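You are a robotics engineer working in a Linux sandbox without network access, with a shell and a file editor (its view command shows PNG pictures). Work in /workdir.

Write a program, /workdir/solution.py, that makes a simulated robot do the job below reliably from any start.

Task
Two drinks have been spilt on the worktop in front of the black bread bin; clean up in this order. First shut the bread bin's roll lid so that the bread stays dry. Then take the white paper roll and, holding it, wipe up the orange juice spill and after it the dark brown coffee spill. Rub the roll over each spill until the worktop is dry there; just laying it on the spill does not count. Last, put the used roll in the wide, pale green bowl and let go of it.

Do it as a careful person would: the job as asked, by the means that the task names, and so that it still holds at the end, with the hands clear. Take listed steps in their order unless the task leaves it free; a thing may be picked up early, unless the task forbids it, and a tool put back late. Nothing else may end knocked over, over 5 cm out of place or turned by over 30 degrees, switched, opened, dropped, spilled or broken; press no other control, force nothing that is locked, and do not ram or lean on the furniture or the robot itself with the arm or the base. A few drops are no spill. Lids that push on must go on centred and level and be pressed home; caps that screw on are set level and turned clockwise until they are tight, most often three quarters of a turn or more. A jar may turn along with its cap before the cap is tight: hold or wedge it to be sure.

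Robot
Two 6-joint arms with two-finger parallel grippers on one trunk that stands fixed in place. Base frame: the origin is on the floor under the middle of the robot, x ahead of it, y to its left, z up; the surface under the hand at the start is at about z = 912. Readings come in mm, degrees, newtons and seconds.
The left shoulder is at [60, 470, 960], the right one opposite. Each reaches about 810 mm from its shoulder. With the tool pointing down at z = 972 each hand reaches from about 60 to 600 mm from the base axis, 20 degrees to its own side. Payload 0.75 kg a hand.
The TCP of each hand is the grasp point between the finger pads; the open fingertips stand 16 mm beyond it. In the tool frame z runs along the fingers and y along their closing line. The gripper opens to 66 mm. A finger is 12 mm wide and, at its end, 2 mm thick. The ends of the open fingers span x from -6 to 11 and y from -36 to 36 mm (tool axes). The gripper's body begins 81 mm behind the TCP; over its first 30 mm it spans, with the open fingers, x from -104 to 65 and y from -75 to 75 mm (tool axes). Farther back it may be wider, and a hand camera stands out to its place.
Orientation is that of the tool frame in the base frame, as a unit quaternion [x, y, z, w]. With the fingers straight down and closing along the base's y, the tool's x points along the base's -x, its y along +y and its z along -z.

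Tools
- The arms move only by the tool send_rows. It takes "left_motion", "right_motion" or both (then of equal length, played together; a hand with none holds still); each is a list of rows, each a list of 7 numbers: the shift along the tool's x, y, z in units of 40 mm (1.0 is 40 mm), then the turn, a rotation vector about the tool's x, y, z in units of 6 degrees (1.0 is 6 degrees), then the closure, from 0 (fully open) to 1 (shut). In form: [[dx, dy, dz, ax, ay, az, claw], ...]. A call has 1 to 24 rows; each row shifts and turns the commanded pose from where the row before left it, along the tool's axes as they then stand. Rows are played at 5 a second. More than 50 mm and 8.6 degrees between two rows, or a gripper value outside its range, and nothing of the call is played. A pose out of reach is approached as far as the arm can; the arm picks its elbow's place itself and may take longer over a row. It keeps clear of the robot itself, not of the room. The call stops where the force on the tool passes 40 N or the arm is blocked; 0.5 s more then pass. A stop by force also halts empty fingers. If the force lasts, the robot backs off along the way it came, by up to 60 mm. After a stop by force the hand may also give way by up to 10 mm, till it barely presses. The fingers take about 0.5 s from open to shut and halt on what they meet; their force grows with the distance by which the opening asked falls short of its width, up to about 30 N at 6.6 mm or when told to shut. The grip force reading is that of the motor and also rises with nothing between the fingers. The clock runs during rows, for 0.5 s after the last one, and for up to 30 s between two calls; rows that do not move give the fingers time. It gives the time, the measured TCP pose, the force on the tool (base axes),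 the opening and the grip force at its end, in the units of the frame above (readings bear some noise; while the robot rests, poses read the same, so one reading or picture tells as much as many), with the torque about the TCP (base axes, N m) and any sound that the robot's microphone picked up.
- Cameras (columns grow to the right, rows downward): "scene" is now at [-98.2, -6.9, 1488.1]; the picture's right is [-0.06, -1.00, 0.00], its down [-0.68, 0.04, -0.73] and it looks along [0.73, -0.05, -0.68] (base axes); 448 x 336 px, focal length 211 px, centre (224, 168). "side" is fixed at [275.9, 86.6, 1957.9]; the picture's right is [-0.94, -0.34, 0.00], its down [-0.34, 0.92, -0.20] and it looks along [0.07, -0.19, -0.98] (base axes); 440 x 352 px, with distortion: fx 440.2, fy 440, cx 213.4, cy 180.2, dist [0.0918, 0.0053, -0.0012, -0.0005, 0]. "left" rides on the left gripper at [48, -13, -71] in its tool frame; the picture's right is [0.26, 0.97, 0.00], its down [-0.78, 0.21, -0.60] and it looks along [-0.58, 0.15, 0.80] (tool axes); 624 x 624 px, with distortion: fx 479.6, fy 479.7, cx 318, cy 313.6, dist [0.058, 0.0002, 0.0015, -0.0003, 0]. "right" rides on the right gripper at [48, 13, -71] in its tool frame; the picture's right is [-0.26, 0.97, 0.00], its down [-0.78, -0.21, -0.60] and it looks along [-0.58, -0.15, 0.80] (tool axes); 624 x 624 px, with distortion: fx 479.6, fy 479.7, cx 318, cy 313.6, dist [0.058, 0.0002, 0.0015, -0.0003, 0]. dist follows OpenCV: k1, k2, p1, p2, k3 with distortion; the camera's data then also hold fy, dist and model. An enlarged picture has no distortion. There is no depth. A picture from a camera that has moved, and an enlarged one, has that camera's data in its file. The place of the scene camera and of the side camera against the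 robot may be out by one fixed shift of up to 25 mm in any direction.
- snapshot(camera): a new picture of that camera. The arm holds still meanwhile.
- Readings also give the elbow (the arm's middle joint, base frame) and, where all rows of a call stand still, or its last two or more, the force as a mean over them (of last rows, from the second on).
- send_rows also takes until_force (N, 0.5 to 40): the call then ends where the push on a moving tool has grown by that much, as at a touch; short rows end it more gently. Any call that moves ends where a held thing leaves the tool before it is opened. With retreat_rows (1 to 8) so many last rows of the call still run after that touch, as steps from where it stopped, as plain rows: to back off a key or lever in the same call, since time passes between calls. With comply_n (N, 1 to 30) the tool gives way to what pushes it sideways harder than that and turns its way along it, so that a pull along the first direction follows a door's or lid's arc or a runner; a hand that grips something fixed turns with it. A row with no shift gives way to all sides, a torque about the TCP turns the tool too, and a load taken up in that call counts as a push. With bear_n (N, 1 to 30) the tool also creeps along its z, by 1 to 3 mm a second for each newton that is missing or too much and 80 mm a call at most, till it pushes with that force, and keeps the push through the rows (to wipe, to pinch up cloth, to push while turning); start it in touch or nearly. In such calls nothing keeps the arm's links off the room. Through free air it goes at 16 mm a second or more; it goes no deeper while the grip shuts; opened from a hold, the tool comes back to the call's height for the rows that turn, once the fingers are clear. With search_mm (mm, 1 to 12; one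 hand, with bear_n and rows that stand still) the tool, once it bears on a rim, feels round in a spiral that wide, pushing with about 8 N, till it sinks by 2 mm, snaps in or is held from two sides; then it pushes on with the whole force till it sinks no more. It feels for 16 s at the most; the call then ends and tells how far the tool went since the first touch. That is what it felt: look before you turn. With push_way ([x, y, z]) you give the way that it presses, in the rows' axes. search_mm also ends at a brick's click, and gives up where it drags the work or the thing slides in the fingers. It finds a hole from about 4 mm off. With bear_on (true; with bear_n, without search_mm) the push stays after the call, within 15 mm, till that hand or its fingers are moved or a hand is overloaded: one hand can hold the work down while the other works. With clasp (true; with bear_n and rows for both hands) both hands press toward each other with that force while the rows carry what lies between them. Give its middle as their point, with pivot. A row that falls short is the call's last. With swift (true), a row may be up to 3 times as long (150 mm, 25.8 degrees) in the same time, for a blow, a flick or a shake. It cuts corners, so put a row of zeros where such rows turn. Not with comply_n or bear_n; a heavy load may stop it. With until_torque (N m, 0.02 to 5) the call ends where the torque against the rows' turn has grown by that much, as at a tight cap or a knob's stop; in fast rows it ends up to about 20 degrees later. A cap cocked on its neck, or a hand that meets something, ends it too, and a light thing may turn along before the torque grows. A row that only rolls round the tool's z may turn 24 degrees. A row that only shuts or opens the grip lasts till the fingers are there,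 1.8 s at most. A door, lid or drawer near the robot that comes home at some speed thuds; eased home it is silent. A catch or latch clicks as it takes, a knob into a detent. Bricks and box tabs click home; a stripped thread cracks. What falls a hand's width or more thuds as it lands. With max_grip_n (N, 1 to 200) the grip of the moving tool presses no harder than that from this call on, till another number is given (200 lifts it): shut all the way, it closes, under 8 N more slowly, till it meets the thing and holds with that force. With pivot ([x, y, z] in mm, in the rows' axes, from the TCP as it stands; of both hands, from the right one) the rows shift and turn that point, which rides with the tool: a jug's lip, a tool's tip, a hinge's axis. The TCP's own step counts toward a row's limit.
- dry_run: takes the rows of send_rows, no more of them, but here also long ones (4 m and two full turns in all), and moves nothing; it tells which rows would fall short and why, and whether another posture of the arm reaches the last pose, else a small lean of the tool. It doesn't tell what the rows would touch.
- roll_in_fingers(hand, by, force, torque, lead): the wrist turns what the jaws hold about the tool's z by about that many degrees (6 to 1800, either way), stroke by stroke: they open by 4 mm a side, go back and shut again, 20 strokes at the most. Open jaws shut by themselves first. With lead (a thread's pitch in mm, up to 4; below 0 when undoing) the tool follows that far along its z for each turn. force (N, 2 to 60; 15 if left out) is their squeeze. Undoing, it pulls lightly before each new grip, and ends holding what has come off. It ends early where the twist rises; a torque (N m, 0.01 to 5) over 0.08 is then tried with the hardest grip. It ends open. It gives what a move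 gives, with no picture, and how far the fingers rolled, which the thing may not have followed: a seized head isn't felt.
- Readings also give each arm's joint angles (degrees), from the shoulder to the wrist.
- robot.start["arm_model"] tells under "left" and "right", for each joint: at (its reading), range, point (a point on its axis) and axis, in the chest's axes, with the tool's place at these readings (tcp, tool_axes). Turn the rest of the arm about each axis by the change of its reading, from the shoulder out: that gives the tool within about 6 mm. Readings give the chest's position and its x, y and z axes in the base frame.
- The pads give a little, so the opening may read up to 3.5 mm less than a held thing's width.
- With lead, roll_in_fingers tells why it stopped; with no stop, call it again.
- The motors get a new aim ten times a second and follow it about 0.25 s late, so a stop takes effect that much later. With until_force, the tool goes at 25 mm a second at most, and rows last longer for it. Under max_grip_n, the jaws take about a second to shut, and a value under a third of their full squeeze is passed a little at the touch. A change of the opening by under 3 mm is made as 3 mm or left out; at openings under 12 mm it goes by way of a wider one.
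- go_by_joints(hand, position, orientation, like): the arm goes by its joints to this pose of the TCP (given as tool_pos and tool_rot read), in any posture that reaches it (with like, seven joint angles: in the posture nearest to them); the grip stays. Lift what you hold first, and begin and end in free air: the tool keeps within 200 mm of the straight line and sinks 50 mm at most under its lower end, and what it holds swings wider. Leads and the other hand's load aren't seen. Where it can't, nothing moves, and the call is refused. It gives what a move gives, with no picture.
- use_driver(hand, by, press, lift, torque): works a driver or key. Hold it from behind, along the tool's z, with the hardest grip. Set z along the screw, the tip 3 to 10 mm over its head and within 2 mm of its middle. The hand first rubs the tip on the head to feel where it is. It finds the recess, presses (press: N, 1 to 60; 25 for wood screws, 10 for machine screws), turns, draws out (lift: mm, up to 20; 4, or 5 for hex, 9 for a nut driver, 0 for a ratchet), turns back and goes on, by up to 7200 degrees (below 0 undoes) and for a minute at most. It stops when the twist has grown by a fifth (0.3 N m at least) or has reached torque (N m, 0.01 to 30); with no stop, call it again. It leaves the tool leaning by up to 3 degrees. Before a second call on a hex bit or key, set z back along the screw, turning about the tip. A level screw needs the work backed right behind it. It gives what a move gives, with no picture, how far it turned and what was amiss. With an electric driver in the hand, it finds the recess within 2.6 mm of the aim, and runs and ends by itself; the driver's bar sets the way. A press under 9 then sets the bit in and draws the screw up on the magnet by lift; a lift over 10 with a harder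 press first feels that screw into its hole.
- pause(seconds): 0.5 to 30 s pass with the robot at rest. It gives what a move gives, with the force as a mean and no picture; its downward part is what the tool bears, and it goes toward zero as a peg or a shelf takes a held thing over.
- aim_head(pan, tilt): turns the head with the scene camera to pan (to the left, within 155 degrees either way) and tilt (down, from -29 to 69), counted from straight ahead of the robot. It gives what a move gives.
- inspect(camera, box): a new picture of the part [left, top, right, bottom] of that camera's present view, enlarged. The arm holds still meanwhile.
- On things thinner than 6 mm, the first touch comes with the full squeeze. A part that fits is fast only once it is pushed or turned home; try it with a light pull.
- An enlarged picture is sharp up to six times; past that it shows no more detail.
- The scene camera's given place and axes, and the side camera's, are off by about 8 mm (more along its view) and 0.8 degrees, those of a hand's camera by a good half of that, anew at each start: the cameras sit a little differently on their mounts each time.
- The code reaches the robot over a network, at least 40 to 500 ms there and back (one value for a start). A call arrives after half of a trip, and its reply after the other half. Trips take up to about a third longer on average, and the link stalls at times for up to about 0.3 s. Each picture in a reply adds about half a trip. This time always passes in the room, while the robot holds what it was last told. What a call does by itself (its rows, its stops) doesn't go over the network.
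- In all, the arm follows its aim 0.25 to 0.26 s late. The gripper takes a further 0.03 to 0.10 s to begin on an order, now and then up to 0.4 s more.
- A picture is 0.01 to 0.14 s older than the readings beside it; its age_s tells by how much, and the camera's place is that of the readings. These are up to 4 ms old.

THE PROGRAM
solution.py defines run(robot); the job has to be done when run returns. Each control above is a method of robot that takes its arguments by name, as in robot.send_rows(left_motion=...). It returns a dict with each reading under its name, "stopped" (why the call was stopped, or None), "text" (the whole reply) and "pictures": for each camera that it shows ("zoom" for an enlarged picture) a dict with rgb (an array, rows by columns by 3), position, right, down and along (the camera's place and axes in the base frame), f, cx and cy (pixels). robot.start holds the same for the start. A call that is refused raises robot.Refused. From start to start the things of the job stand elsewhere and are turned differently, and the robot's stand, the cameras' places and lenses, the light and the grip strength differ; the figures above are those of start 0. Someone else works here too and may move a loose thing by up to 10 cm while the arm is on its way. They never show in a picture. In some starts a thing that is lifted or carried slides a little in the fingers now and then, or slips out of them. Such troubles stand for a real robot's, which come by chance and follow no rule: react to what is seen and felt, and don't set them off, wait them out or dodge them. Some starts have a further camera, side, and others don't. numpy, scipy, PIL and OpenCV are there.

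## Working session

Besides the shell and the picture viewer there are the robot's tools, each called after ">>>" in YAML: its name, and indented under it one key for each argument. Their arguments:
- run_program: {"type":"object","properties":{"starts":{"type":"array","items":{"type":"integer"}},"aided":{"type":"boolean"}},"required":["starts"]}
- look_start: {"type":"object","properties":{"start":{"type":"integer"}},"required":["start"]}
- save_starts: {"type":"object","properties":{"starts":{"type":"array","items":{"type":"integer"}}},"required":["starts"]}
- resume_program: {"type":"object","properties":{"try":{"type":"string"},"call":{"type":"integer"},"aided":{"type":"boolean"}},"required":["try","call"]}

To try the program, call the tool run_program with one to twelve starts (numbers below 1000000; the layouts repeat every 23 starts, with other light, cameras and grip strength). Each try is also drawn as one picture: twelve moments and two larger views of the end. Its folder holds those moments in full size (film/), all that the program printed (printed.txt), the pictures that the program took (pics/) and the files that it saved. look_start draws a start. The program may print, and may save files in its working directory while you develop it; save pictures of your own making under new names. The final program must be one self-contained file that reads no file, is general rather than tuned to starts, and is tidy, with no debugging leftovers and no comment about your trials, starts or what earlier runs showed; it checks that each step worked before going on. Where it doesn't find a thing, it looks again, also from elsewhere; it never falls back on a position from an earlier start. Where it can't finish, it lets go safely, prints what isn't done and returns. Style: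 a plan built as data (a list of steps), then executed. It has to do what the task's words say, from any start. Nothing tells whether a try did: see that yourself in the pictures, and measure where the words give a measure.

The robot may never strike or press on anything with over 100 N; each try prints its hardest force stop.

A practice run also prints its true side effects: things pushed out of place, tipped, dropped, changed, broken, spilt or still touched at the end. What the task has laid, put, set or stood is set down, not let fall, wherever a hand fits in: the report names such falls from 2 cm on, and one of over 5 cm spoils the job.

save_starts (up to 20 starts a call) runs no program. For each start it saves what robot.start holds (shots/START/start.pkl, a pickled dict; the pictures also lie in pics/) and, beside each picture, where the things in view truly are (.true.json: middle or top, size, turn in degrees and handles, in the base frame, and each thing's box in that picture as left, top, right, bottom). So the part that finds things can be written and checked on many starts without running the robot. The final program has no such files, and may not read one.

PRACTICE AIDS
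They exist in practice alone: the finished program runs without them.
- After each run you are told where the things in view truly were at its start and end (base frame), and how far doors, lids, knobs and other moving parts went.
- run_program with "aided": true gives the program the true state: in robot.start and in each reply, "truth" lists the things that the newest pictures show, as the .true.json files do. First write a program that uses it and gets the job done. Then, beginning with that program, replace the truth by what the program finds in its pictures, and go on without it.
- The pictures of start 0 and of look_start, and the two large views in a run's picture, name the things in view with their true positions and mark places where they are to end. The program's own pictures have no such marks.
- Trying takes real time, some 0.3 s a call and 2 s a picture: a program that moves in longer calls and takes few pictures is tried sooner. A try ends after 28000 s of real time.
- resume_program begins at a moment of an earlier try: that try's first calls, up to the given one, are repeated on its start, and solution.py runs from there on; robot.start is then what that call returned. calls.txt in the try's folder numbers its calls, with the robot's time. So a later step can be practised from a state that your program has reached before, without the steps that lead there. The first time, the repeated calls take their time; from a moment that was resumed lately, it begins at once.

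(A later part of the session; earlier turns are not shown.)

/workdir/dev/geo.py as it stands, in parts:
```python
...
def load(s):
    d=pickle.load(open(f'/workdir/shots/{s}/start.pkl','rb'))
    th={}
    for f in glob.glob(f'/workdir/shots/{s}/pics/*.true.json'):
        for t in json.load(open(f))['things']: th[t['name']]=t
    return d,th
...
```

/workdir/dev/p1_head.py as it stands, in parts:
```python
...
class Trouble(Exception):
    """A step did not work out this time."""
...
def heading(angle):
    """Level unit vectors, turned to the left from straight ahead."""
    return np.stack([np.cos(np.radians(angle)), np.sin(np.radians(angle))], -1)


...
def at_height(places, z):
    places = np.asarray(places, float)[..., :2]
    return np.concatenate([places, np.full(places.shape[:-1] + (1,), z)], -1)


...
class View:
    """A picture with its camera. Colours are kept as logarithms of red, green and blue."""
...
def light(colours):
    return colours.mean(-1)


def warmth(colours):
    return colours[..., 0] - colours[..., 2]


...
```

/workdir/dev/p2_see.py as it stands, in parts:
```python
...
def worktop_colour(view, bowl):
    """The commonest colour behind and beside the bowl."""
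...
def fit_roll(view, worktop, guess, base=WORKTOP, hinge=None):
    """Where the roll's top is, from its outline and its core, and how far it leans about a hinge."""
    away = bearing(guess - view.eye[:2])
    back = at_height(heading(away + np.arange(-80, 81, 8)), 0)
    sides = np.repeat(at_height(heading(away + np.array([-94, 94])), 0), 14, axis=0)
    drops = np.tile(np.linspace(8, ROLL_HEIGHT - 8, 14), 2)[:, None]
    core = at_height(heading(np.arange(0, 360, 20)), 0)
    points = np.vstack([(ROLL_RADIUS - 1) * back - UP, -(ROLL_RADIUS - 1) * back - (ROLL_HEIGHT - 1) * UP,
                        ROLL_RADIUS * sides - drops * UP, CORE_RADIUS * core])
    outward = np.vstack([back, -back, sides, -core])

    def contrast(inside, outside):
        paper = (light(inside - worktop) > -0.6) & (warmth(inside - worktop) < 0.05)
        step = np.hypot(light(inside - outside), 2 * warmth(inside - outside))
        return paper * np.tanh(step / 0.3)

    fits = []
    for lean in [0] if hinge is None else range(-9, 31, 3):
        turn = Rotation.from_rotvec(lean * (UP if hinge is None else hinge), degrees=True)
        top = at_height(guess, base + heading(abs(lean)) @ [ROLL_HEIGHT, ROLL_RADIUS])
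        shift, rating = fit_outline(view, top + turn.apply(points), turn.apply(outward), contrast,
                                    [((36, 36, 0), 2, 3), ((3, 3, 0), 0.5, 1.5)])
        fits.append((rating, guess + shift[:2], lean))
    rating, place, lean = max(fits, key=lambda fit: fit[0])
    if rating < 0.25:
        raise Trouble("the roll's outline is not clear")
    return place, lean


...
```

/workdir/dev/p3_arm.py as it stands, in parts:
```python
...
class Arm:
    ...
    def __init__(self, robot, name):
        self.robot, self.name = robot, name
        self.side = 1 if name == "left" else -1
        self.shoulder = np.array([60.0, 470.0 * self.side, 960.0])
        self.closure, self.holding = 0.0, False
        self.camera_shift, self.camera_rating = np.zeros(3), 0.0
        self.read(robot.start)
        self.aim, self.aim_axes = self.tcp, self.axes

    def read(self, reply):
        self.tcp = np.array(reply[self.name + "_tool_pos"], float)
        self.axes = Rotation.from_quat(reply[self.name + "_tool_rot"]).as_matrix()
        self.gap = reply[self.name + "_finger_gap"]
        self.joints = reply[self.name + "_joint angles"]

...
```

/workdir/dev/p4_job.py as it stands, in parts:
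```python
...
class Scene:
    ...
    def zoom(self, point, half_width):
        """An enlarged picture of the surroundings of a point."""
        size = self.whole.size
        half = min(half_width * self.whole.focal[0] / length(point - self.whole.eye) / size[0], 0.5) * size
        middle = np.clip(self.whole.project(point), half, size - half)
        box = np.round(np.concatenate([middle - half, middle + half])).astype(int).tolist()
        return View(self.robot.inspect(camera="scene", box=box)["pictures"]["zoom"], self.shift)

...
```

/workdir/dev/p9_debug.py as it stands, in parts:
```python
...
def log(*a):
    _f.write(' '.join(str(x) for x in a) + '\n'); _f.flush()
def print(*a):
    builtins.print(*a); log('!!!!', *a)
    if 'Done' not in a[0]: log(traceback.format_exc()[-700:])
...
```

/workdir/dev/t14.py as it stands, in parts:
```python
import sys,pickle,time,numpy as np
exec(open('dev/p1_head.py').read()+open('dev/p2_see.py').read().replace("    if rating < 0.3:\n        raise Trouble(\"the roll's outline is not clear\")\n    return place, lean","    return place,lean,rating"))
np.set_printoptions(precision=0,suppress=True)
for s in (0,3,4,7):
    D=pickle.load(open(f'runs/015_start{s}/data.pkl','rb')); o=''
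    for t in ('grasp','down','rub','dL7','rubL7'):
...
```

View /workdir/dev/m1.png

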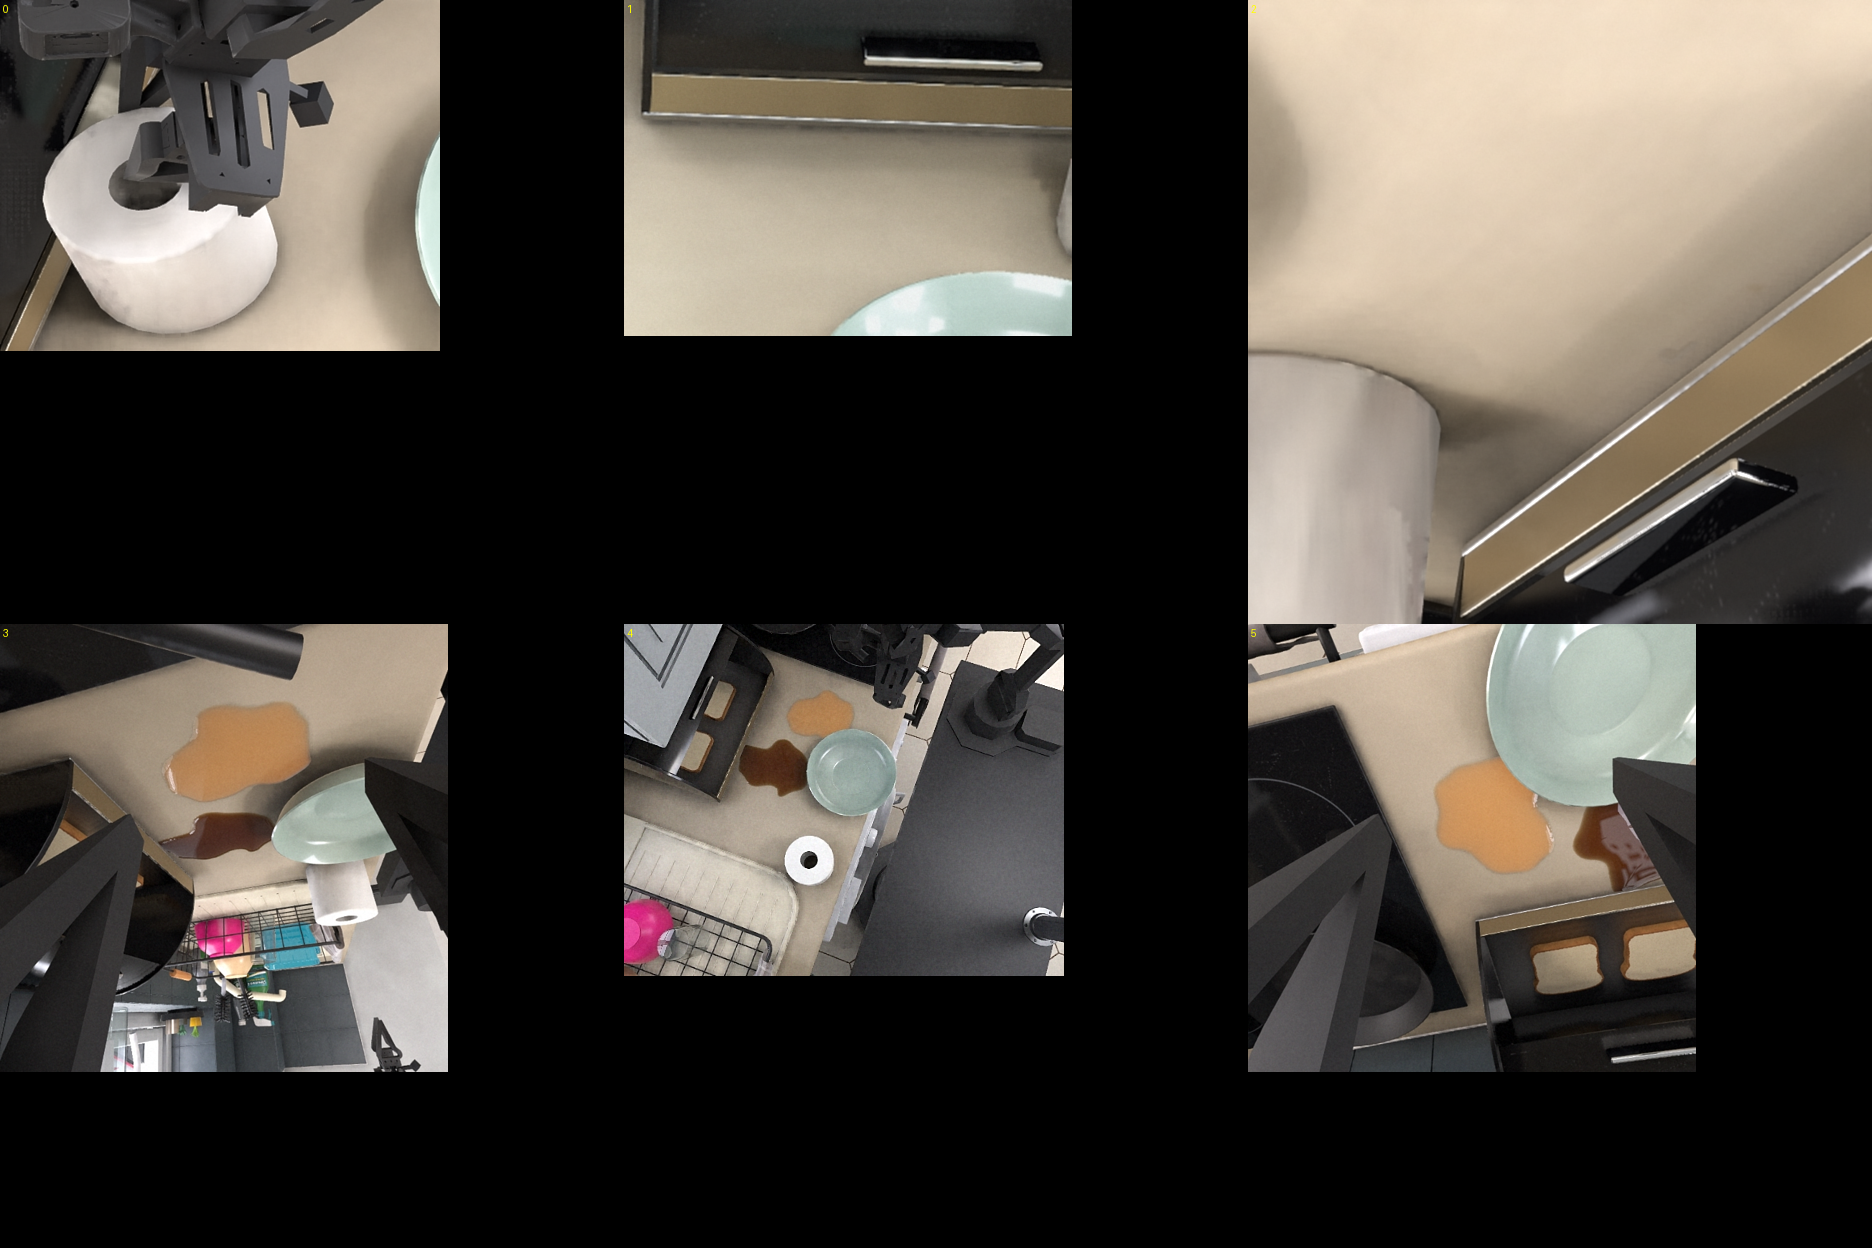

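```bash
cd /workdir; cat > dev/t15.py <<'E'
import sys,json,glob,re,pickle,numpy as np
from PIL import Image
src=open('dev/p1_head.py').read()+open('dev/p2_see.py').read().replace("    return place, lean","    return place,lean,rating").replace("if rating < 0.25:\n        raise Trouble(\"the roll's out","if rating < 0.0:\n        raise Trouble(\"the roll's out")
np.set_printoptions(precision=0,suppress=True)
def pic(f):
    j=json.load(open(f[:-4]+'.json')); j['rgb']=np.array(Image.open(f).convert('RGB')); return j
old="paper = (light(inside - worktop) > -0.6) & (warmth(inside - worktop) < 0.05)"
V={'old':old,'soft':"paper = (light(inside - worktop) > -0.7) * np.clip(0.15 - warmth(inside - worktop) / 0.12, 0, 1)"}
L=[l for l in open('runs/017_start0/log.txt') if 'inspect scene' in l]; F=sorted(glob.glob('runs/017_start0/pics/*zoom.png'))
for name,line in V.items():
    exec(src.replace(old,line)); o=[]
    for l,f in list(zip(L,F))[6:]:
        m=re.search(r"'toilet', \[([^\]]*)\], (\d+)",l)
        if not m: continue
        g=np.array(eval(m.group(1)))[:2]; v=View(pic(f))
        p,le,r=fit_roll(v,worktop_colour(v,np.array([348,-178.])),g+[8,-10],hinge=-at_height(heading(118),0)); o.append(f'{p-g}{le} {r:.2f}'.replace('. ',' ').replace('.]',']'))
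    print(name,'|'.join(o))
    for s in (0,3,4,7):
        D=pickle.load(open(f'runs/015_start{s}/data.pkl','rb')); o=''
        for t in ('grasp','down','rub'):
            d=D[t]; v=View(d['pic'],d['shift'])
            p,l,r=fit_roll(v,worktop_colour(v,d['bowl']),d['place'],hinge=-d['aim_axes'][:,1])
            o+=f"{d['truth']['tilt']}>{l} {r:.2f} {p-d['truth']['centre'][:2]} | "
        print(' ',s,o,'bowl',d['bowl'])
E
python3 dev/t15.py
```

```text
old [ 27 -17]0 0.46|[ 22 -22]0 0.45|[ 22 -21]0 0.52|[ 23 -20]0 0.47|[ 23 -22]0 0.45|[ 24 -20]0 0.53|[ 22 -19]0 0.44|[ 23 -22]0 0.47|[ 22 -21]0 0.53|[ 24 -20]0 0.43|[ 24 -23]0 0.50|[ 22 -22]0 0.51|[ 22 -20]0 0.43|[ 25 -18]0 0.52|[ 23 -20]3 0.59|[ 26 -20]0 0.54|[ 23 -20]3 0.65|[ 25 -22]0 0.52|[ 22 -20]3 0.59|[ 20 -12]0 0.85
  0 1>3 0.32 [ 16. -20.] | 18>21 0.53 [ -7. -20.] | 27>30 0.44 [-15. -26.] |  bowl [ 349. -179.]
  3 3>6 0.36 [-9.  6.] | 18>21 0.43 [-29.  10.] | 22>24 0.54 [-31.   8.] |  bowl [ 379. -148.]
  4 2>3 0.38 [  4. -13.] | 16>18 0.44 [ -3. -15.] | 19>24 0.47 [-16. -14.] |  bowl [ 343. -220.]
  7 3>3 0.37 [ -9. -10.] | 3>3 0.39 [ -4. -13.] | 10>12 0.44 [-21. -14.] |  bowl [ 337. -224.]
soft [ 23 -19]3 0.45|[ 22 -23]0 0.42|[ 22 -22]0 0.50|[ 24 -22]0 0.45|[ 22 -22]0 0.42|[ 22 -22]0 0.50|[ 24 -20]0 0.40|[ 19 -22]3 0.44|[ 22 -22]0 0.52|[ 24 -20]0 0.40|[ 24 -23]0 0.45|[ 22 -22]0 0.50|[ 22 -20]0 0.40|[ 25 -18]0 0.47|[ 26 -21]0 0.59|[ 26 -20]0 0.53|[ 24 -20]3 0.63|[ 24 -21]0 0.52|[ 22 -20]3 0.56|[ 20 -12]0 0.85
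  0 1>3 0.29 [ 16. -20.] | 18>21 0.49 [ -7. -20.] | 27>30 0.44 [-16. -26.] |  bowl [ 349. -179.]
  3 3>6 0.31 [-9.  6.] | 18>18 0.41 [-15.   3.] | 22>24 0.52 [-30.   7.] |  bowl [ 379. -148.]
  4 2>3 0.30 [  4. -13.] | 16>18 0.43 [ -3. -15.] | 19>24 0.46 [-14. -15.] |  bowl [ 343. -220.]
  7 3>3 0.31 [  4. -11.] | 3>3 0.36 [ -4. -13.] | 10>12 0.43 [-20. -15.] |  bowl [ 337. -224.]
```

```bash
cd /workdir && cat dev/build.sh && cat dev/p1_head.py && cat dev/p2_see.py
```

```text
cd /workdir; cat dev/p1_head.py dev/p2_see.py dev/p3_arm.py dev/p4_job.py > solution.py
[ "$1" = final ] || cat dev/p9_debug.py >> solution.py
python3 -m py_compile solution.py && wc -l solution.py
"""Shut the bread bin, wipe up the juice and then the coffee with the paper roll, and put
the roll in the bowl.

The head camera maps the worktop and checks each step. The hand cameras guide the fingers
to the lid's handle and into the roll's core, and look under the bowl's rim. Lengths are
in mm and angles in degrees.
"""
import copy

import cv2
import numpy as np
from scipy import ndimage, signal
from scipy.spatial.transform import Rotation

# The things.
WORKTOP = 912.0
ROLL_RADIUS, CORE_RADIUS, ROLL_HEIGHT = 52.0, 18.5, 100.0
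BOWL_RADIUS, RIM_HEIGHT, FLOOR_HEIGHT = 103.0, 47.0, 9.0
BIN_WIDTH, STRIP_HEIGHT, PLINTH = 350.0, 33.0, 4.0      # the plinth juts out under the strip
AXLE_DEPTH, AXLE_HEIGHT, LID_RADIUS = 153.0, 30.0, 152.0
HANDLE_RADIUS, HANDLE_LENGTH = 169.0, 100.0
HANDLE_SHUT = 10.0                                      # its angle over the axle, lid shut

# The robot.
FINGERTIP, OPENING = 16.0, 66.0
WRIST, REACH = 200.0, 603.0                             # TCP to wrist, wrist to shoulder

# How the roll is held and used. One finger goes into its core, the other outside its wall.
# The fingers slant no more than the reach needs, and go only a little way in: a slanted finger
# that spans much of the round core holds the jaws wider apart and levers the roll over.
HOLD_TILTS, HOLD_ASIDE, SNUG_GAP = range(16, 37, 2), 33.0, 29.6
CARRY_HEIGHT, RUB_FORCE = 30.0, 3.0
RIM_GAP = 6.0                                           # kept from the bowl while rubbing
MOST_NUDGE = 30.0                                       # for what overhangs a spill

# The map of the worktop: one point for each cell.
CELL = 2.0
CORNER = np.array([200.0, -560.0])
CELLS = CORNER + CELL * np.moveaxis(np.indices((310, 450)), 0, -1)
UP = np.array([0.0, 0.0, 1.0])


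class Trouble(Exception):
    """A step did not work out this time."""


# ---------------------------------------------------------------- geometry

def length(vectors):
    return np.linalg.norm(vectors, axis=-1)


def unit(vectors):
    return vectors / np.maximum(length(vectors), 1e-9)[..., None]


def heading(angle):
    """Level unit vectors, turned to the left from straight ahead."""
    return np.stack([np.cos(np.radians(angle)), np.sin(np.radians(angle))], -1)


def bearing(vector):
    return np.degrees(np.arctan2(vector[..., 1], vector[..., 0]))


def at_height(places, z):
    places = np.asarray(places, float)[..., :2]
    return np.concatenate([places, np.full(places.shape[:-1] + (1,), z)], -1)


def lattice(spans, step):
    """All offsets on a regular grid within the given spans."""
    ticks = [step * np.arange(-int(span / step), int(span / step) + 1) for span in spans]
    return np.stack(np.meshgrid(*ticks), -1).reshape(-1, len(spans)).astype(float)


def along_path(points, count):
    """So many evenly spaced points on a path, from its first point to its last."""
    way = np.concatenate([[0], np.cumsum(length(np.diff(points, axis=0)))])
    return np.stack([np.interp(np.linspace(0, way[-1], count), way, c) for c in points.T], -1)


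def path_length(points):
    return length(np.diff(points, axis=0)).sum()


def cell_of(places):
    index = np.round((places - CORNER) / CELL).astype(int)
    return tuple(np.moveaxis(np.clip(index, 0, np.array(CELLS.shape[:2]) - 1), -1, 0))


def nearest_in(mask, places):
    """For each place, the nearest cell of the mask."""
    if not mask.any():
        raise Trouble("there is no room for the roll")
    index = ndimage.distance_transform_edt(~mask, return_distances=False, return_indices=True)
    return CELLS[tuple(index)][cell_of(places)]


def distance_to(mask):
    if not mask.any():
        return np.full(mask.shape, np.inf)
    return ndimage.distance_transform_edt(~mask) * CELL


def ring_mean(values, inner, outer):
    """The mean of a map over a ring round each cell."""
    n = int(outer / CELL)
    radius = CELL * np.hypot(*np.ogrid[-n:n + 1, -n:n + 1])
    kernel = (radius >= inner) & (radius <= outer)
    return signal.fftconvolve(values, kernel / kernel.sum(), mode="same")


def patches(mask, least_area):
    """The connected parts of a map that are large enough, the largest first."""
    labels, _ = ndimage.label(mask)
    areas = np.bincount(labels.ravel())[1:] * CELL ** 2
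    return [labels == i + 1 for i in np.argsort(-areas) if areas[i] >= least_area]


# ---------------------------------------------------------------- pictures

class View:
    """A picture with its camera. Colours are kept as logarithms of red, green and blue."""

    def __init__(self, picture, shift=0.0):
        self.eye = np.array(picture["position"], float) + shift
        self.axes = np.array([picture[k] for k in ("right", "down", "along")], float)
        self.focal = np.array([picture["f"], picture.get("fy", picture["f"])], float)
        self.centre = np.array([picture["cx"], picture["cy"]], float)
        self.dist = np.array(picture.get("dist", np.zeros(5)), float)
        smooth = cv2.GaussianBlur(picture["rgb"].astype(np.float32), (0, 0), 0.8)
        self.colours = np.log(smooth + 8)
        self.size = np.array(smooth.shape[1::-1])

    def project(self, points):
        x, y, z = np.moveaxis((points - self.eye) @ self.axes.T, -1, 0)
        z = np.maximum(z, 1.0)
        x, y = np.clip(x / z, -3, 3), np.clip(y / z, -3, 3)
        k1, k2, p1, p2, k3 = self.dist
        r2 = x * x + y * y
        gain = 1 + r2 * (k1 + r2 * (k2 + r2 * k3))
        u = x * gain + 2 * p1 * x * y + p2 * (r2 + 2 * x * x)
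        v = y * gain + 2 * p2 * x * y + p1 * (r2 + 2 * y * y)
        return np.stack([u, v], -1) * self.focal + self.centre

    def at_pixels(self, pixels):
        """The colours at these pixels; NaN outside the picture."""
        flat = (pixels - 0.5).astype(np.float32).reshape(-1, pixels.shape[-2], 2)
        parts = [cv2.remap(self.colours, flat[i:i + 30000], None, cv2.INTER_LINEAR,
                           borderValue=(np.nan,) * 3) for i in range(0, len(flat), 30000)]
        return np.concatenate(parts).reshape(pixels.shape[:-1] + (3,))

    def at(self, points):
        return self.at_pixels(self.project(points))

    def level(self, z):
        """The picture spread out on the map, as if all that it shows lay at this height."""
        return self.at(at_height(CELLS, z))

    def behind(self, place, radius, heights):
        """The cells that a round thing hides, if it is that wide at those heights."""
        shares = np.asarray(heights, float) / (self.eye[2] - WORKTOP)
        sights = [CELLS + share * (self.eye[:2] - CELLS) for share in shares]
        return np.any([length(sight - place) < radius for sight in sights], axis=0)

    def moved(self, about, turn, shift):
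        """This view for a camera that saw the map turned and shifted like that."""
        back = Rotation.from_euler("z", -turn, degrees=True)
        view = copy.copy(self)
        view.eye, view.axes = about + back.apply(self.eye - about - shift), back.apply(self.axes)
        return view


def light(colours):
    return colours.mean(-1)


def warmth(colours):
    return colours[..., 0] - colours[..., 2]


def green(colours):
    return colours[..., 1] - colours[..., 0]


def fit_outline(view, points, outward, contrast, stages):
    """Shifts an outline in space until it lies on edges of the picture.

    outward points across the outline. contrast(inside, outside) rates each point from its two
    colours. Each stage is (spans, step, half the edge's width in pixels). Gives the shift and
    its mean rating.
    """
    best, rating = np.zeros(3), 0.0
    for spans, step, width in stages:
        across = view.project(points + best + 0.5 * outward) - view.project(points + best)
        shifts = best + lattice(spans, step)
        pixels = view.project(points + shifts[:, None])
        across = width * unit(across)
        rated = contrast(view.at_pixels(pixels - across), view.at_pixels(pixels + across))
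        ratings = np.nan_to_num(rated).mean(-1)
        best, rating = shifts[ratings.argmax()], ratings.max()
    return best, rating


# ---------------------------------------------------------------- finding things

def spot_bowl(view):
    """Roughly where the map shows a pale green disc of the bowl's size."""
    colours = np.nan_to_num(view.level(WORKTOP + RIM_HEIGHT))
    pale = (green(colours) < 0.35) & (light(colours) > np.percentile(light(colours), 95) - 0.9)
    tint = pale * np.maximum(green(colours) + 0.12, 0)
    rating = ring_mean(tint, 0, BOWL_RADIUS - 8) - ring_mean(tint, BOWL_RADIUS + 8, BOWL_RADIUS + 35)
    if rating.max() < 0.08:
        raise Trouble("the bowl is not in sight")
    return CELLS.reshape(-1, 2)[rating.argmax()]


def fit_bowl(view, guess, height_span=0.0):
    """The middle of the bowl's rim, sought also this far above and below its known height."""
    outward = at_height(heading(np.arange(0, 360, 3)), 0)
    middle = at_height(guess, WORKTOP + RIM_HEIGHT)
    sight = middle - view.eye
    fits = []
    for rise in lattice([height_span], 2)[:, 0]:
        start = middle + sight * rise / sight[2]
        shift, rating = fit_outline(view, start + BOWL_RADIUS * outward, outward,
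                                    lambda inside, outside: np.tanh(green(inside - outside) / 0.15),
                                    [((24, 24, 0), 3, 4), ((3, 3, 0), 0.5, 1.5)])
        fits.append((rating, start + shift))
    rating, middle = max(fits, key=lambda fit: fit[0])
    if rating < 0.3:
        raise Trouble("the bowl's rim is not clear")
    return middle


def worktop_colour(view, bowl):
    """The commonest colour behind and beside the bowl."""
    off = CELLS - bowl
    colours = view.level(WORKTOP)[(abs(length(off) - 220) < 100) & (off[..., 0] > 0)]
    colours = colours[np.isfinite(light(colours))]
    if len(colours) < 500:
        raise Trouble("the worktop is not in sight")
    colours = colours[light(colours) > np.percentile(light(colours), 80) - 0.6]
    choices = np.arange(-0.3, 0.6, 0.01)
    alike = abs(warmth(colours) - choices[:, None]) < 0.05
    return np.median(colours[alike[alike.sum(1).argmax()]], axis=0)


def spot_roll(view, worktop, base=WORKTOP):
    """Roughly where the map shows the top of the upright roll: a white ring with a dark core."""
    colours = np.nan_to_num(view.level(base + ROLL_HEIGHT) - worktop, nan=-1.0)
    shade = np.clip(light(colours), -0.3, 0.6)
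    white = (warmth(colours) < -0.04) & (green(colours) < 0.14) & (shade > 0)
    ring = ring_mean(shade, CORE_RADIUS + 5, ROLL_RADIUS - 6)
    share = ring_mean(white, CORE_RADIUS + 5, ROLL_RADIUS - 6)
    rating = np.minimum(ring - ring_mean(shade, 0, CORE_RADIUS - 4), 0.4) * share ** 3
    if rating.max() < 0.12:
        raise Trouble("the roll is not seen standing upright")
    return CELLS.reshape(-1, 2)[rating.argmax()]


def fit_roll(view, worktop, guess, base=WORKTOP, hinge=None):
    """Where the roll's top is, from its outline and its core, and how far it leans about a hinge."""
    away = bearing(guess - view.eye[:2])
    back = at_height(heading(away + np.arange(-80, 81, 8)), 0)
    sides = np.repeat(at_height(heading(away + np.array([-94, 94])), 0), 14, axis=0)
    drops = np.tile(np.linspace(8, ROLL_HEIGHT - 8, 14), 2)[:, None]
    core = at_height(heading(np.arange(0, 360, 20)), 0)
    points = np.vstack([(ROLL_RADIUS - 1) * back - UP, -(ROLL_RADIUS - 1) * back - (ROLL_HEIGHT - 1) * UP,
                        ROLL_RADIUS * sides - drops * UP, CORE_RADIUS * core])
    outward = np.vstack([back, -back, sides, -core])

    def contrast(inside, outside):
        paper = (light(inside - worktop) > -0.6) & (warmth(inside - worktop) < 0.05)
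        step = np.hypot(light(inside - outside), 2 * warmth(inside - outside))
        return paper * np.tanh(step / 0.3)

    fits = []
    for lean in [0] if hinge is None else range(-9, 31, 3):
        turn = Rotation.from_rotvec(lean * (UP if hinge is None else hinge), degrees=True)
        top = at_height(guess, base + heading(abs(lean)) @ [ROLL_HEIGHT, ROLL_RADIUS])
        shift, rating = fit_outline(view, top + turn.apply(points), turn.apply(outward), contrast,
                                    [((36, 36, 0), 2, 3), ((3, 3, 0), 0.5, 1.5)])
        fits.append((rating, guess + shift[:2], lean))
    rating, place, lean = max(fits, key=lambda fit: fit[0])
    if rating < 0.25:
        raise Trouble("the roll's outline is not clear")
    return place, lean


def fit_core(view, guess, span):
    """The middle of the core's mouth in a hand camera's picture."""
    outward = at_height(heading(np.arange(0, 360, 10)), 0)

    def contrast(inside, outside):
        return (light(outside) > 4.3) * np.tanh(light(outside - inside) / 0.2)

    shift, rating = fit_outline(view, guess + CORE_RADIUS * outward, outward, contrast,
                                [((span, span, 22), 2, 8), ((4, 4, 4), 0.5, 2.5)])
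    if rating < 0.36:
        raise Trouble("the roll's core is not where it was")
    return guess + shift


def fit_fingers(view, tcp, axes, gap):
    """How far a hand camera's given place is out, in tool axes, from the open fingers' edges."""
    points, outward = [], []
    for side, taper in ((-1, 0.17), (1, 0.135)):
        for back in np.linspace(1, 36, 24):
            points.append([-4 - taper * back, side * gap / 2, FINGERTIP - back])
            outward.append([-1, 0, taper])
        for x in np.linspace(-3.3, 5.8, 16):
            points.append([x, side * gap / 2, FINGERTIP])
            outward.append([0, 0, 1])
    shift, rating = fit_outline(view, tcp + np.array(points) @ axes.T, np.array(outward) @ axes.T,
                                lambda inside, outside: np.tanh(abs(light(inside - outside)) / 0.35),
                                [((13, 13, 13), 1, 3), ((1.5, 1.5, 1.5), 0.25, 1.5)])
    return -shift @ axes, rating


def fit_bin_front(view, worktop, bowl):
    """A point on the top edge of the bin's tan front strip, and the way into the bin."""
    colours = np.nan_to_num(view.level(WORKTOP + STRIP_HEIGHT) - worktop)
    dark = (light(colours) < -0.85) & (warmth(colours) < 0.3)
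    tan = (light(colours) > -0.85) & (warmth(colours) > 0.05)
    edge = np.roll(tan, 3, axis=0) & np.roll(dark, -3, axis=0) & (CELLS[..., 0] > bowl[0])
    points = CELLS[edge]
    best = np.zeros(len(points), bool)
    for inward in heading(np.arange(-30, 30.1, 0.5)):
        depth = points @ inward
        counts = np.convolve(np.bincount(np.maximum(depth, 0).astype(int), minlength=12), np.ones(12), "same")
        on_line = abs(depth - counts.argmax()) < 7
        if on_line.sum() > best.sum():
            best = on_line
    if best.sum() * CELL ** 2 < 0.4 * 12 * BIN_WIDTH:
        raise Trouble("the bread bin is not in sight")
    x, y = points[best].T
    slope, intercept = np.polyfit(y, x, 1)
    middle = np.mean(np.percentile(y, [2, 98]))
    return np.array([intercept + slope * middle, middle]), unit(np.array([1.0, -slope]))


def fit_bar(view, guess, along, span):
    """Lines of sight to the two ends of the handle's bright bar, sought within span of a guess."""
    across = unit(np.cross(along, guess - view.eye))
    ticks, rows = np.arange(-110, 110, 0.5), np.arange(-span - 7, span + 7, 1.0)
    best = (0.0, None)
    for slant in np.radians(np.arange(-7, 7.1, 1)):
        chart = guess + ticks[:, None] * (along + slant * across) + rows[:, None, None] * across
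        shade = np.nan_to_num(light(view.at(chart)), nan=4.0)
        bar, below, above = ndimage.maximum_filter1d(shade, 3, axis=0)[7:-7], shade[:-14], shade[14:]
        ridge = np.minimum(bar - (below + above) / 2 - 1.2, bar - np.maximum(below, above) - 0.5)
        total = np.cumsum(np.clip(ridge, -0.6, 0.4), axis=1)
        gain = total - np.minimum.accumulate(total, axis=1)
        row, last = np.unravel_index(gain.argmax(), gain.shape)
        first = total[row, :last + 1].argmin()
        if gain[row, last] > best[0]:
            best = (gain[row, last], chart[row + 7, [first, last]])
    if best[1] is None or abs(length(best[1][1] - best[1][0]) / HANDLE_LENGTH - 1) > 0.3:
        raise Trouble("the lid's handle is not clear")
    return unit(best[1] - view.eye)


def find_spills(view, worktop, open_top):
    """The cells of the orange juice and of the dark coffee."""
    colours = np.nan_to_num(view.level(WORKTOP) - worktop)
    spills = {}
    for name, shade in (("juice", light(colours) > -0.55), ("coffee", light(colours) <= -0.55)):
        core = ndimage.binary_opening((warmth(colours) > 0.33) & shade & open_top, iterations=3)
        found = patches(core, 1000)
        if not found:
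            raise Trouble(f"the {name} is not in sight")
        spills[name] = ndimage.binary_fill_holes((distance_to(found[0]) < 9) & (warmth(colours) > 0.2) & open_top)
    return spills


def align_with_map(view, worktop, wet, dry):
    """Where a hand camera sees the spills' outline: the turn and shift for View.moved."""
    slope = np.stack(np.gradient(ndimage.gaussian_filter(wet.astype(float), 2)), -1)
    rim = wet & ~ndimage.binary_erosion(wet) & (distance_to(dry) < 8)
    if rim.sum() < 40:
        raise Trouble("too little of the spill's outline is seen")
    outward = at_height(-unit(slope[rim][::3]), 0)
    points = at_height(CELLS[rim][::3], WORKTOP) + CELL / 2 * outward
    about = points.mean(0)

    def contrast(inside, outside):
        within, without = (np.tanh((warmth(c - worktop) - 0.25) / 0.15) for c in (inside, outside))
        return (within - without) / 2

    rough, _ = fit_outline(view, points, outward, contrast, [((66, 66, 12), 4, 9)])
    fits = []
    for turn in np.arange(-8, 8.1, 1):
        shift, rating = fit_outline(view.moved(about, turn, rough), points, outward, contrast,
                                    [((9, 9, 9), 3, 5), ((2, 2, 2), 1, 3)])
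        fits.append((rating, turn, rough + Rotation.from_euler("z", turn, degrees=True).apply(shift)))
    rating, turn, shift = max(fits, key=lambda fit: fit[0])
    if rating < 0.25:
        raise Trouble("the hand camera does not show the spill")
    return about, turn, shift
```

```bash
cd /workdir && cat dev/p3_arm.py && cat dev/p9_debug.py
```

```text
# ---------------------------------------------------------------- the arms

def tool_axes(turn, tilt):
    """The tool with its fingers tilted from straight down toward a heading."""
    return Rotation.from_euler("yz", [-tilt, turn], degrees=True).as_matrix() @ np.diag([-1.0, 1.0, -1.0])


class Arm:
    """One arm. It keeps track of its aim, which the soft joints follow only roughly."""

    def __init__(self, robot, name):
        self.robot, self.name = robot, name
        self.side = 1 if name == "left" else -1
        self.shoulder = np.array([60.0, 470.0 * self.side, 960.0])
        self.closure, self.holding = 0.0, False
        self.camera_shift, self.camera_rating = np.zeros(3), 0.0
        self.read(robot.start)
        self.aim, self.aim_axes = self.tcp, self.axes

    def read(self, reply):
        self.tcp = np.array(reply[self.name + "_tool_pos"], float)
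        self.axes = Rotation.from_quat(reply[self.name + "_tool_rot"]).as_matrix()
        self.gap = reply[self.name + "_finger_gap"]
        self.joints = reply[self.name + "_joint angles"]

    def bearing_to(self, place):
        return bearing(place[:2] - self.shoulder[:2])

    def overreach(self, tcp, axes):
        """By how much the TCP is too far out from the shoulder; below zero it is within reach."""
        wrist = tcp - WRIST * axes[:, 2] - self.shoulder
        return length(wrist[..., :2]) - np.sqrt(np.maximum(REACH ** 2 - wrist[..., 2] ** 2, 0))

    def drawn_in(self, tcp, axes):
        return tcp - max(self.overreach(tcp, axes), 0) * unit(at_height(tcp - self.shoulder, 0))

    def has_roll(self):
        return abs(self.gap - (ROLL_RADIUS - CORE_RADIUS)) < 14

    def move(self, path, axes=None, step=30.0, rest=0, press=False):
        """Aims along a path as far as it is in reach, turning evenly to the given axes."""
        path = np.vstack([self.aim, path])
        axes = self.aim_axes if axes is None else axes
        turn = Rotation.from_matrix(self.aim_axes.T @ axes).as_rotvec(degrees=True)
        count = int(max(path_length(path) / step, length(turn) / 7)) + 1
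        turn_a_row = Rotation.from_rotvec(turn / count, degrees=True).as_matrix()
        rows = []
        for point in along_path(path, count + 1)[1:]:
            frame = self.aim_axes @ turn_a_row
            point = self.drawn_in(point, frame)
            rows.append([*((point - self.aim) @ self.aim_axes / 40), *(turn / count / 6), self.closure])
            self.aim, self.aim_axes = point, frame
        rows += [[0, 0, 0, 0, 0, 0, self.closure]] * rest
        options = {"bear_n": RUB_FORCE, "push_way": (-UP @ axes).tolist()} if press else {}
        for part in np.array_split(np.array(rows, float), -(-len(rows) // 24)):
            reply = self.robot.send_rows(**{self.name + "_motion": part.tolist()}, **options)
            self.read(reply)
            slipped = self.holding and not self.has_roll()
            if reply["stopped"] or slipped:
                self.aim, self.aim_axes = self.tcp, self.axes
                self.holding = self.holding and not slipped
                raise Trouble("the roll slipped out" if slipped else f"stopped: {reply['stopped']}")
        if press:
            self.aim = at_height(self.aim, self.tcp[2])

    def move_by(self, shift, **how):
        self.move([self.aim + shift], **how)

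    def settle(self, target, within=3.0, step=8.0):
        """Shifts the aim until the hand itself has come to the target."""
        for _ in range(4):
            if length(target - self.tcp) < within:
                break
            self.move_by(target - self.tcp, step=step)

    def rise_to(self, z, within=3.0):
        """Lifts the hand until it has itself come up to this height."""
        for _ in range(14):
            if self.tcp[2] > z - within:
                return
            self.move_by(max(z - self.tcp[2], 3.5) * UP, step=8)
        raise Trouble(f"the {self.name} hand does not come up")

    def sink_to(self, z, within=1.5):
        for _ in range(8):
            if self.tcp[2] > z + within:
                self.move_by(min(z - self.tcp[2], -3.0) * UP, step=8)

    def grip(self, closure):
        self.closure = closure
        self.move_by(0, rest=3)

    def back_out(self):
        """Opens the fingers and draws them back and up."""
        self.holding = False
        self.grip(0.0)
        self.move_by(55 * unit(0.2 * UP - self.aim_axes[:, 2]), step=7)

    def park(self):
        """Goes up and aside, out of the head camera's way, and makes aim and arm agree."""
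        place, axes = self.shoulder + [240, 0, 230], tool_axes(0, 15)
        over = self.aim + 0.2 * (place - self.aim)
        self.closure = 0.0
        self.move([at_height(over, max(over[2], place[2] - 50)), place], axes)
        self.read(self.robot.go_by_joints(hand=self.name, position=place.tolist(), like=self.joints,
                                          orientation=Rotation.from_matrix(axes).as_quat().tolist()))

    def view(self):
        """A picture from this hand. The open fingers in it show where the camera truly is."""
        picture = self.robot.snapshot(camera=self.name)["pictures"][self.name]
        if self.gap > OPENING - 3:
            shift, rating = fit_fingers(View(picture), self.tcp, self.axes, self.gap)
            if rating > self.camera_rating:
                self.camera_shift, self.camera_rating = shift, rating
        return View(picture, self.axes @ self.camera_shift)


# ---- development wrapper
import builtins, traceback, pickle, functools
np.set_printoptions(precision=1, suppress=True, linewidth=220)
_f = open('log.txt', 'w')
def log(*a):
    _f.write(' '.join(str(x) for x in a) + '\n'); _f.flush()
def print(*a):
    builtins.print(*a); log('!!!!', *a)
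    if 'Done' not in a[0]: log(traceback.format_exc()[-700:])
_S = {'n': 0, 'truth': {}, 'job': None, 'k': 0}
class _Robot:
    def __init__(s, r): s.r = r; s.start = r.start; s.Refused = r.Refused
    def __getattr__(s, name):
        def call(**kw):
            rep = getattr(s.r, name)(**kw); _S['n'] += 1
            if name in ('send_rows', 'go_by_joints'):
                side = kw.get('hand') or ('left' if 'left_motion' in kw else 'right'); arm = getattr(_S['job'], side)
                ex = [l for l in rep['text'].split('\n') if not l.startswith(('clock', 'left_', 'right_', 'chest', 'head', 'left j', 'right j'))]
                log('  ', _S['n'], side[0], len(kw.get(side + '_motion', [])), 'B' if 'bear_n' in kw else '', 't', rep['clock'], 'tcp', rep[side + '_tool_pos'], 'aim', arm.aim, 'F', rep[side + '_wrist_force'], 'gap', rep[side + '_finger_gap'], ex or '', rep['stopped'] or '')
            elif 'truth' in rep:
                log('  ', _S['n'], name, kw.get('camera', ''), [(t['name'][:6], t['centre'], t.get('tilt', t.get('now')), t.get('yaw')) for t in rep['truth'] if t['name'] in ('toilet roll', 'pasta bowl', 'bread bin roll')])
            else: log('  ', _S['n'], name, kw.get('camera', ''))
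            return rep
        return call
def _brief(v):
    if isinstance(v, np.ndarray): return v if v.size < 7 else '[%s]' % (v.sum() if v.dtype == bool else len(v))
    if isinstance(v, (tuple, list)): return ' '.join(str(_brief(x)) for x in v[:4])
    if isinstance(v, float): return round(v, 2)
    return v if isinstance(v, (int, str, dict, type(None))) else getattr(v, 'name', '')
def _wrap(f, state=False):
    @functools.wraps(f)
    def g(*a, **k):
        if state: log('>', f.__name__, *[_brief(x) for x in a[1:]])
        r = f(*a, **k); j = _S['job']; s = j.scene
        log('<', f.__name__, _brief(r), *(('off', j.offset, 'z', j.stand_z, 'bowl', s.bowl, 'front', s.front, round(bearing(s.inward), 1), {n: int(w.sum() * 4) for n, w in s.wet.items()}) if state and hasattr(s, 'wet') else ()))
        if f.__name__ in ('check_spill', 'look_under_rim'):
            im = np.zeros(CELLS.shape[:2] + (3,), np.uint8); im[s.room() > 0] = 60; im[s.spills['juice'] | s.spills['coffee']] += 40; im[length(CELLS - s.bowl) < 103] = (90, 140, 90); im[s.bin_distance(CELLS) == 0] = (120, 60, 60)
            im[s.wet['juice']] = (0, 160, 255); im[s.wet['coffee']] = (0, 0, 255)
            if 'loop' in _S: im[cell_of(_S['loop'])] = 255
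            cv2.imwrite('map_%03d.png' % _S['n'], im[20:260, 40:320][::-1, ::-1])
        if f.__name__ == 'rubbing_loop': _S['loop'] = r
        return r
    return g
for _n in ('fit_core', 'fit_roll', 'fit_fingers', 'spot_roll', 'align_with_map', 'rubbing_loop'): globals()[_n] = _wrap(globals()[_n])
Scene.handle_angle = _wrap(Scene.handle_angle)
for _n in ('grasp', 'carry', 'check_spill', 'make_room', 'rub', 'look_under_rim', 'let_go', 'recover', 'look_at_held_roll'): setattr(Job, _n, _wrap(getattr(Job, _n), True))
PLAN = [(w, _wrap(m, True), a, t) for w, m, a, t in PLAN]
_init = Job.__init__
def _init2(self, robot): _init(self, robot); _S['job'] = self
Job.__init__ = _init2
_run = run
def run(robot):
    r = _Robot(robot); _run(r)
    j = _S['job']; s = j.scene
    try:
        s.zoom(at_height(s.bowl + [120, -30], WORKTOP), 230)
        t = s.bowl + j.offset + [80, -70]
        j.right.move([[t[0], t[1] - 215, 1110]], tool_axes(90, 22)); r.snapshot(camera='right'); j.right.park()
    except Exception as e: log('dev look', e)
```

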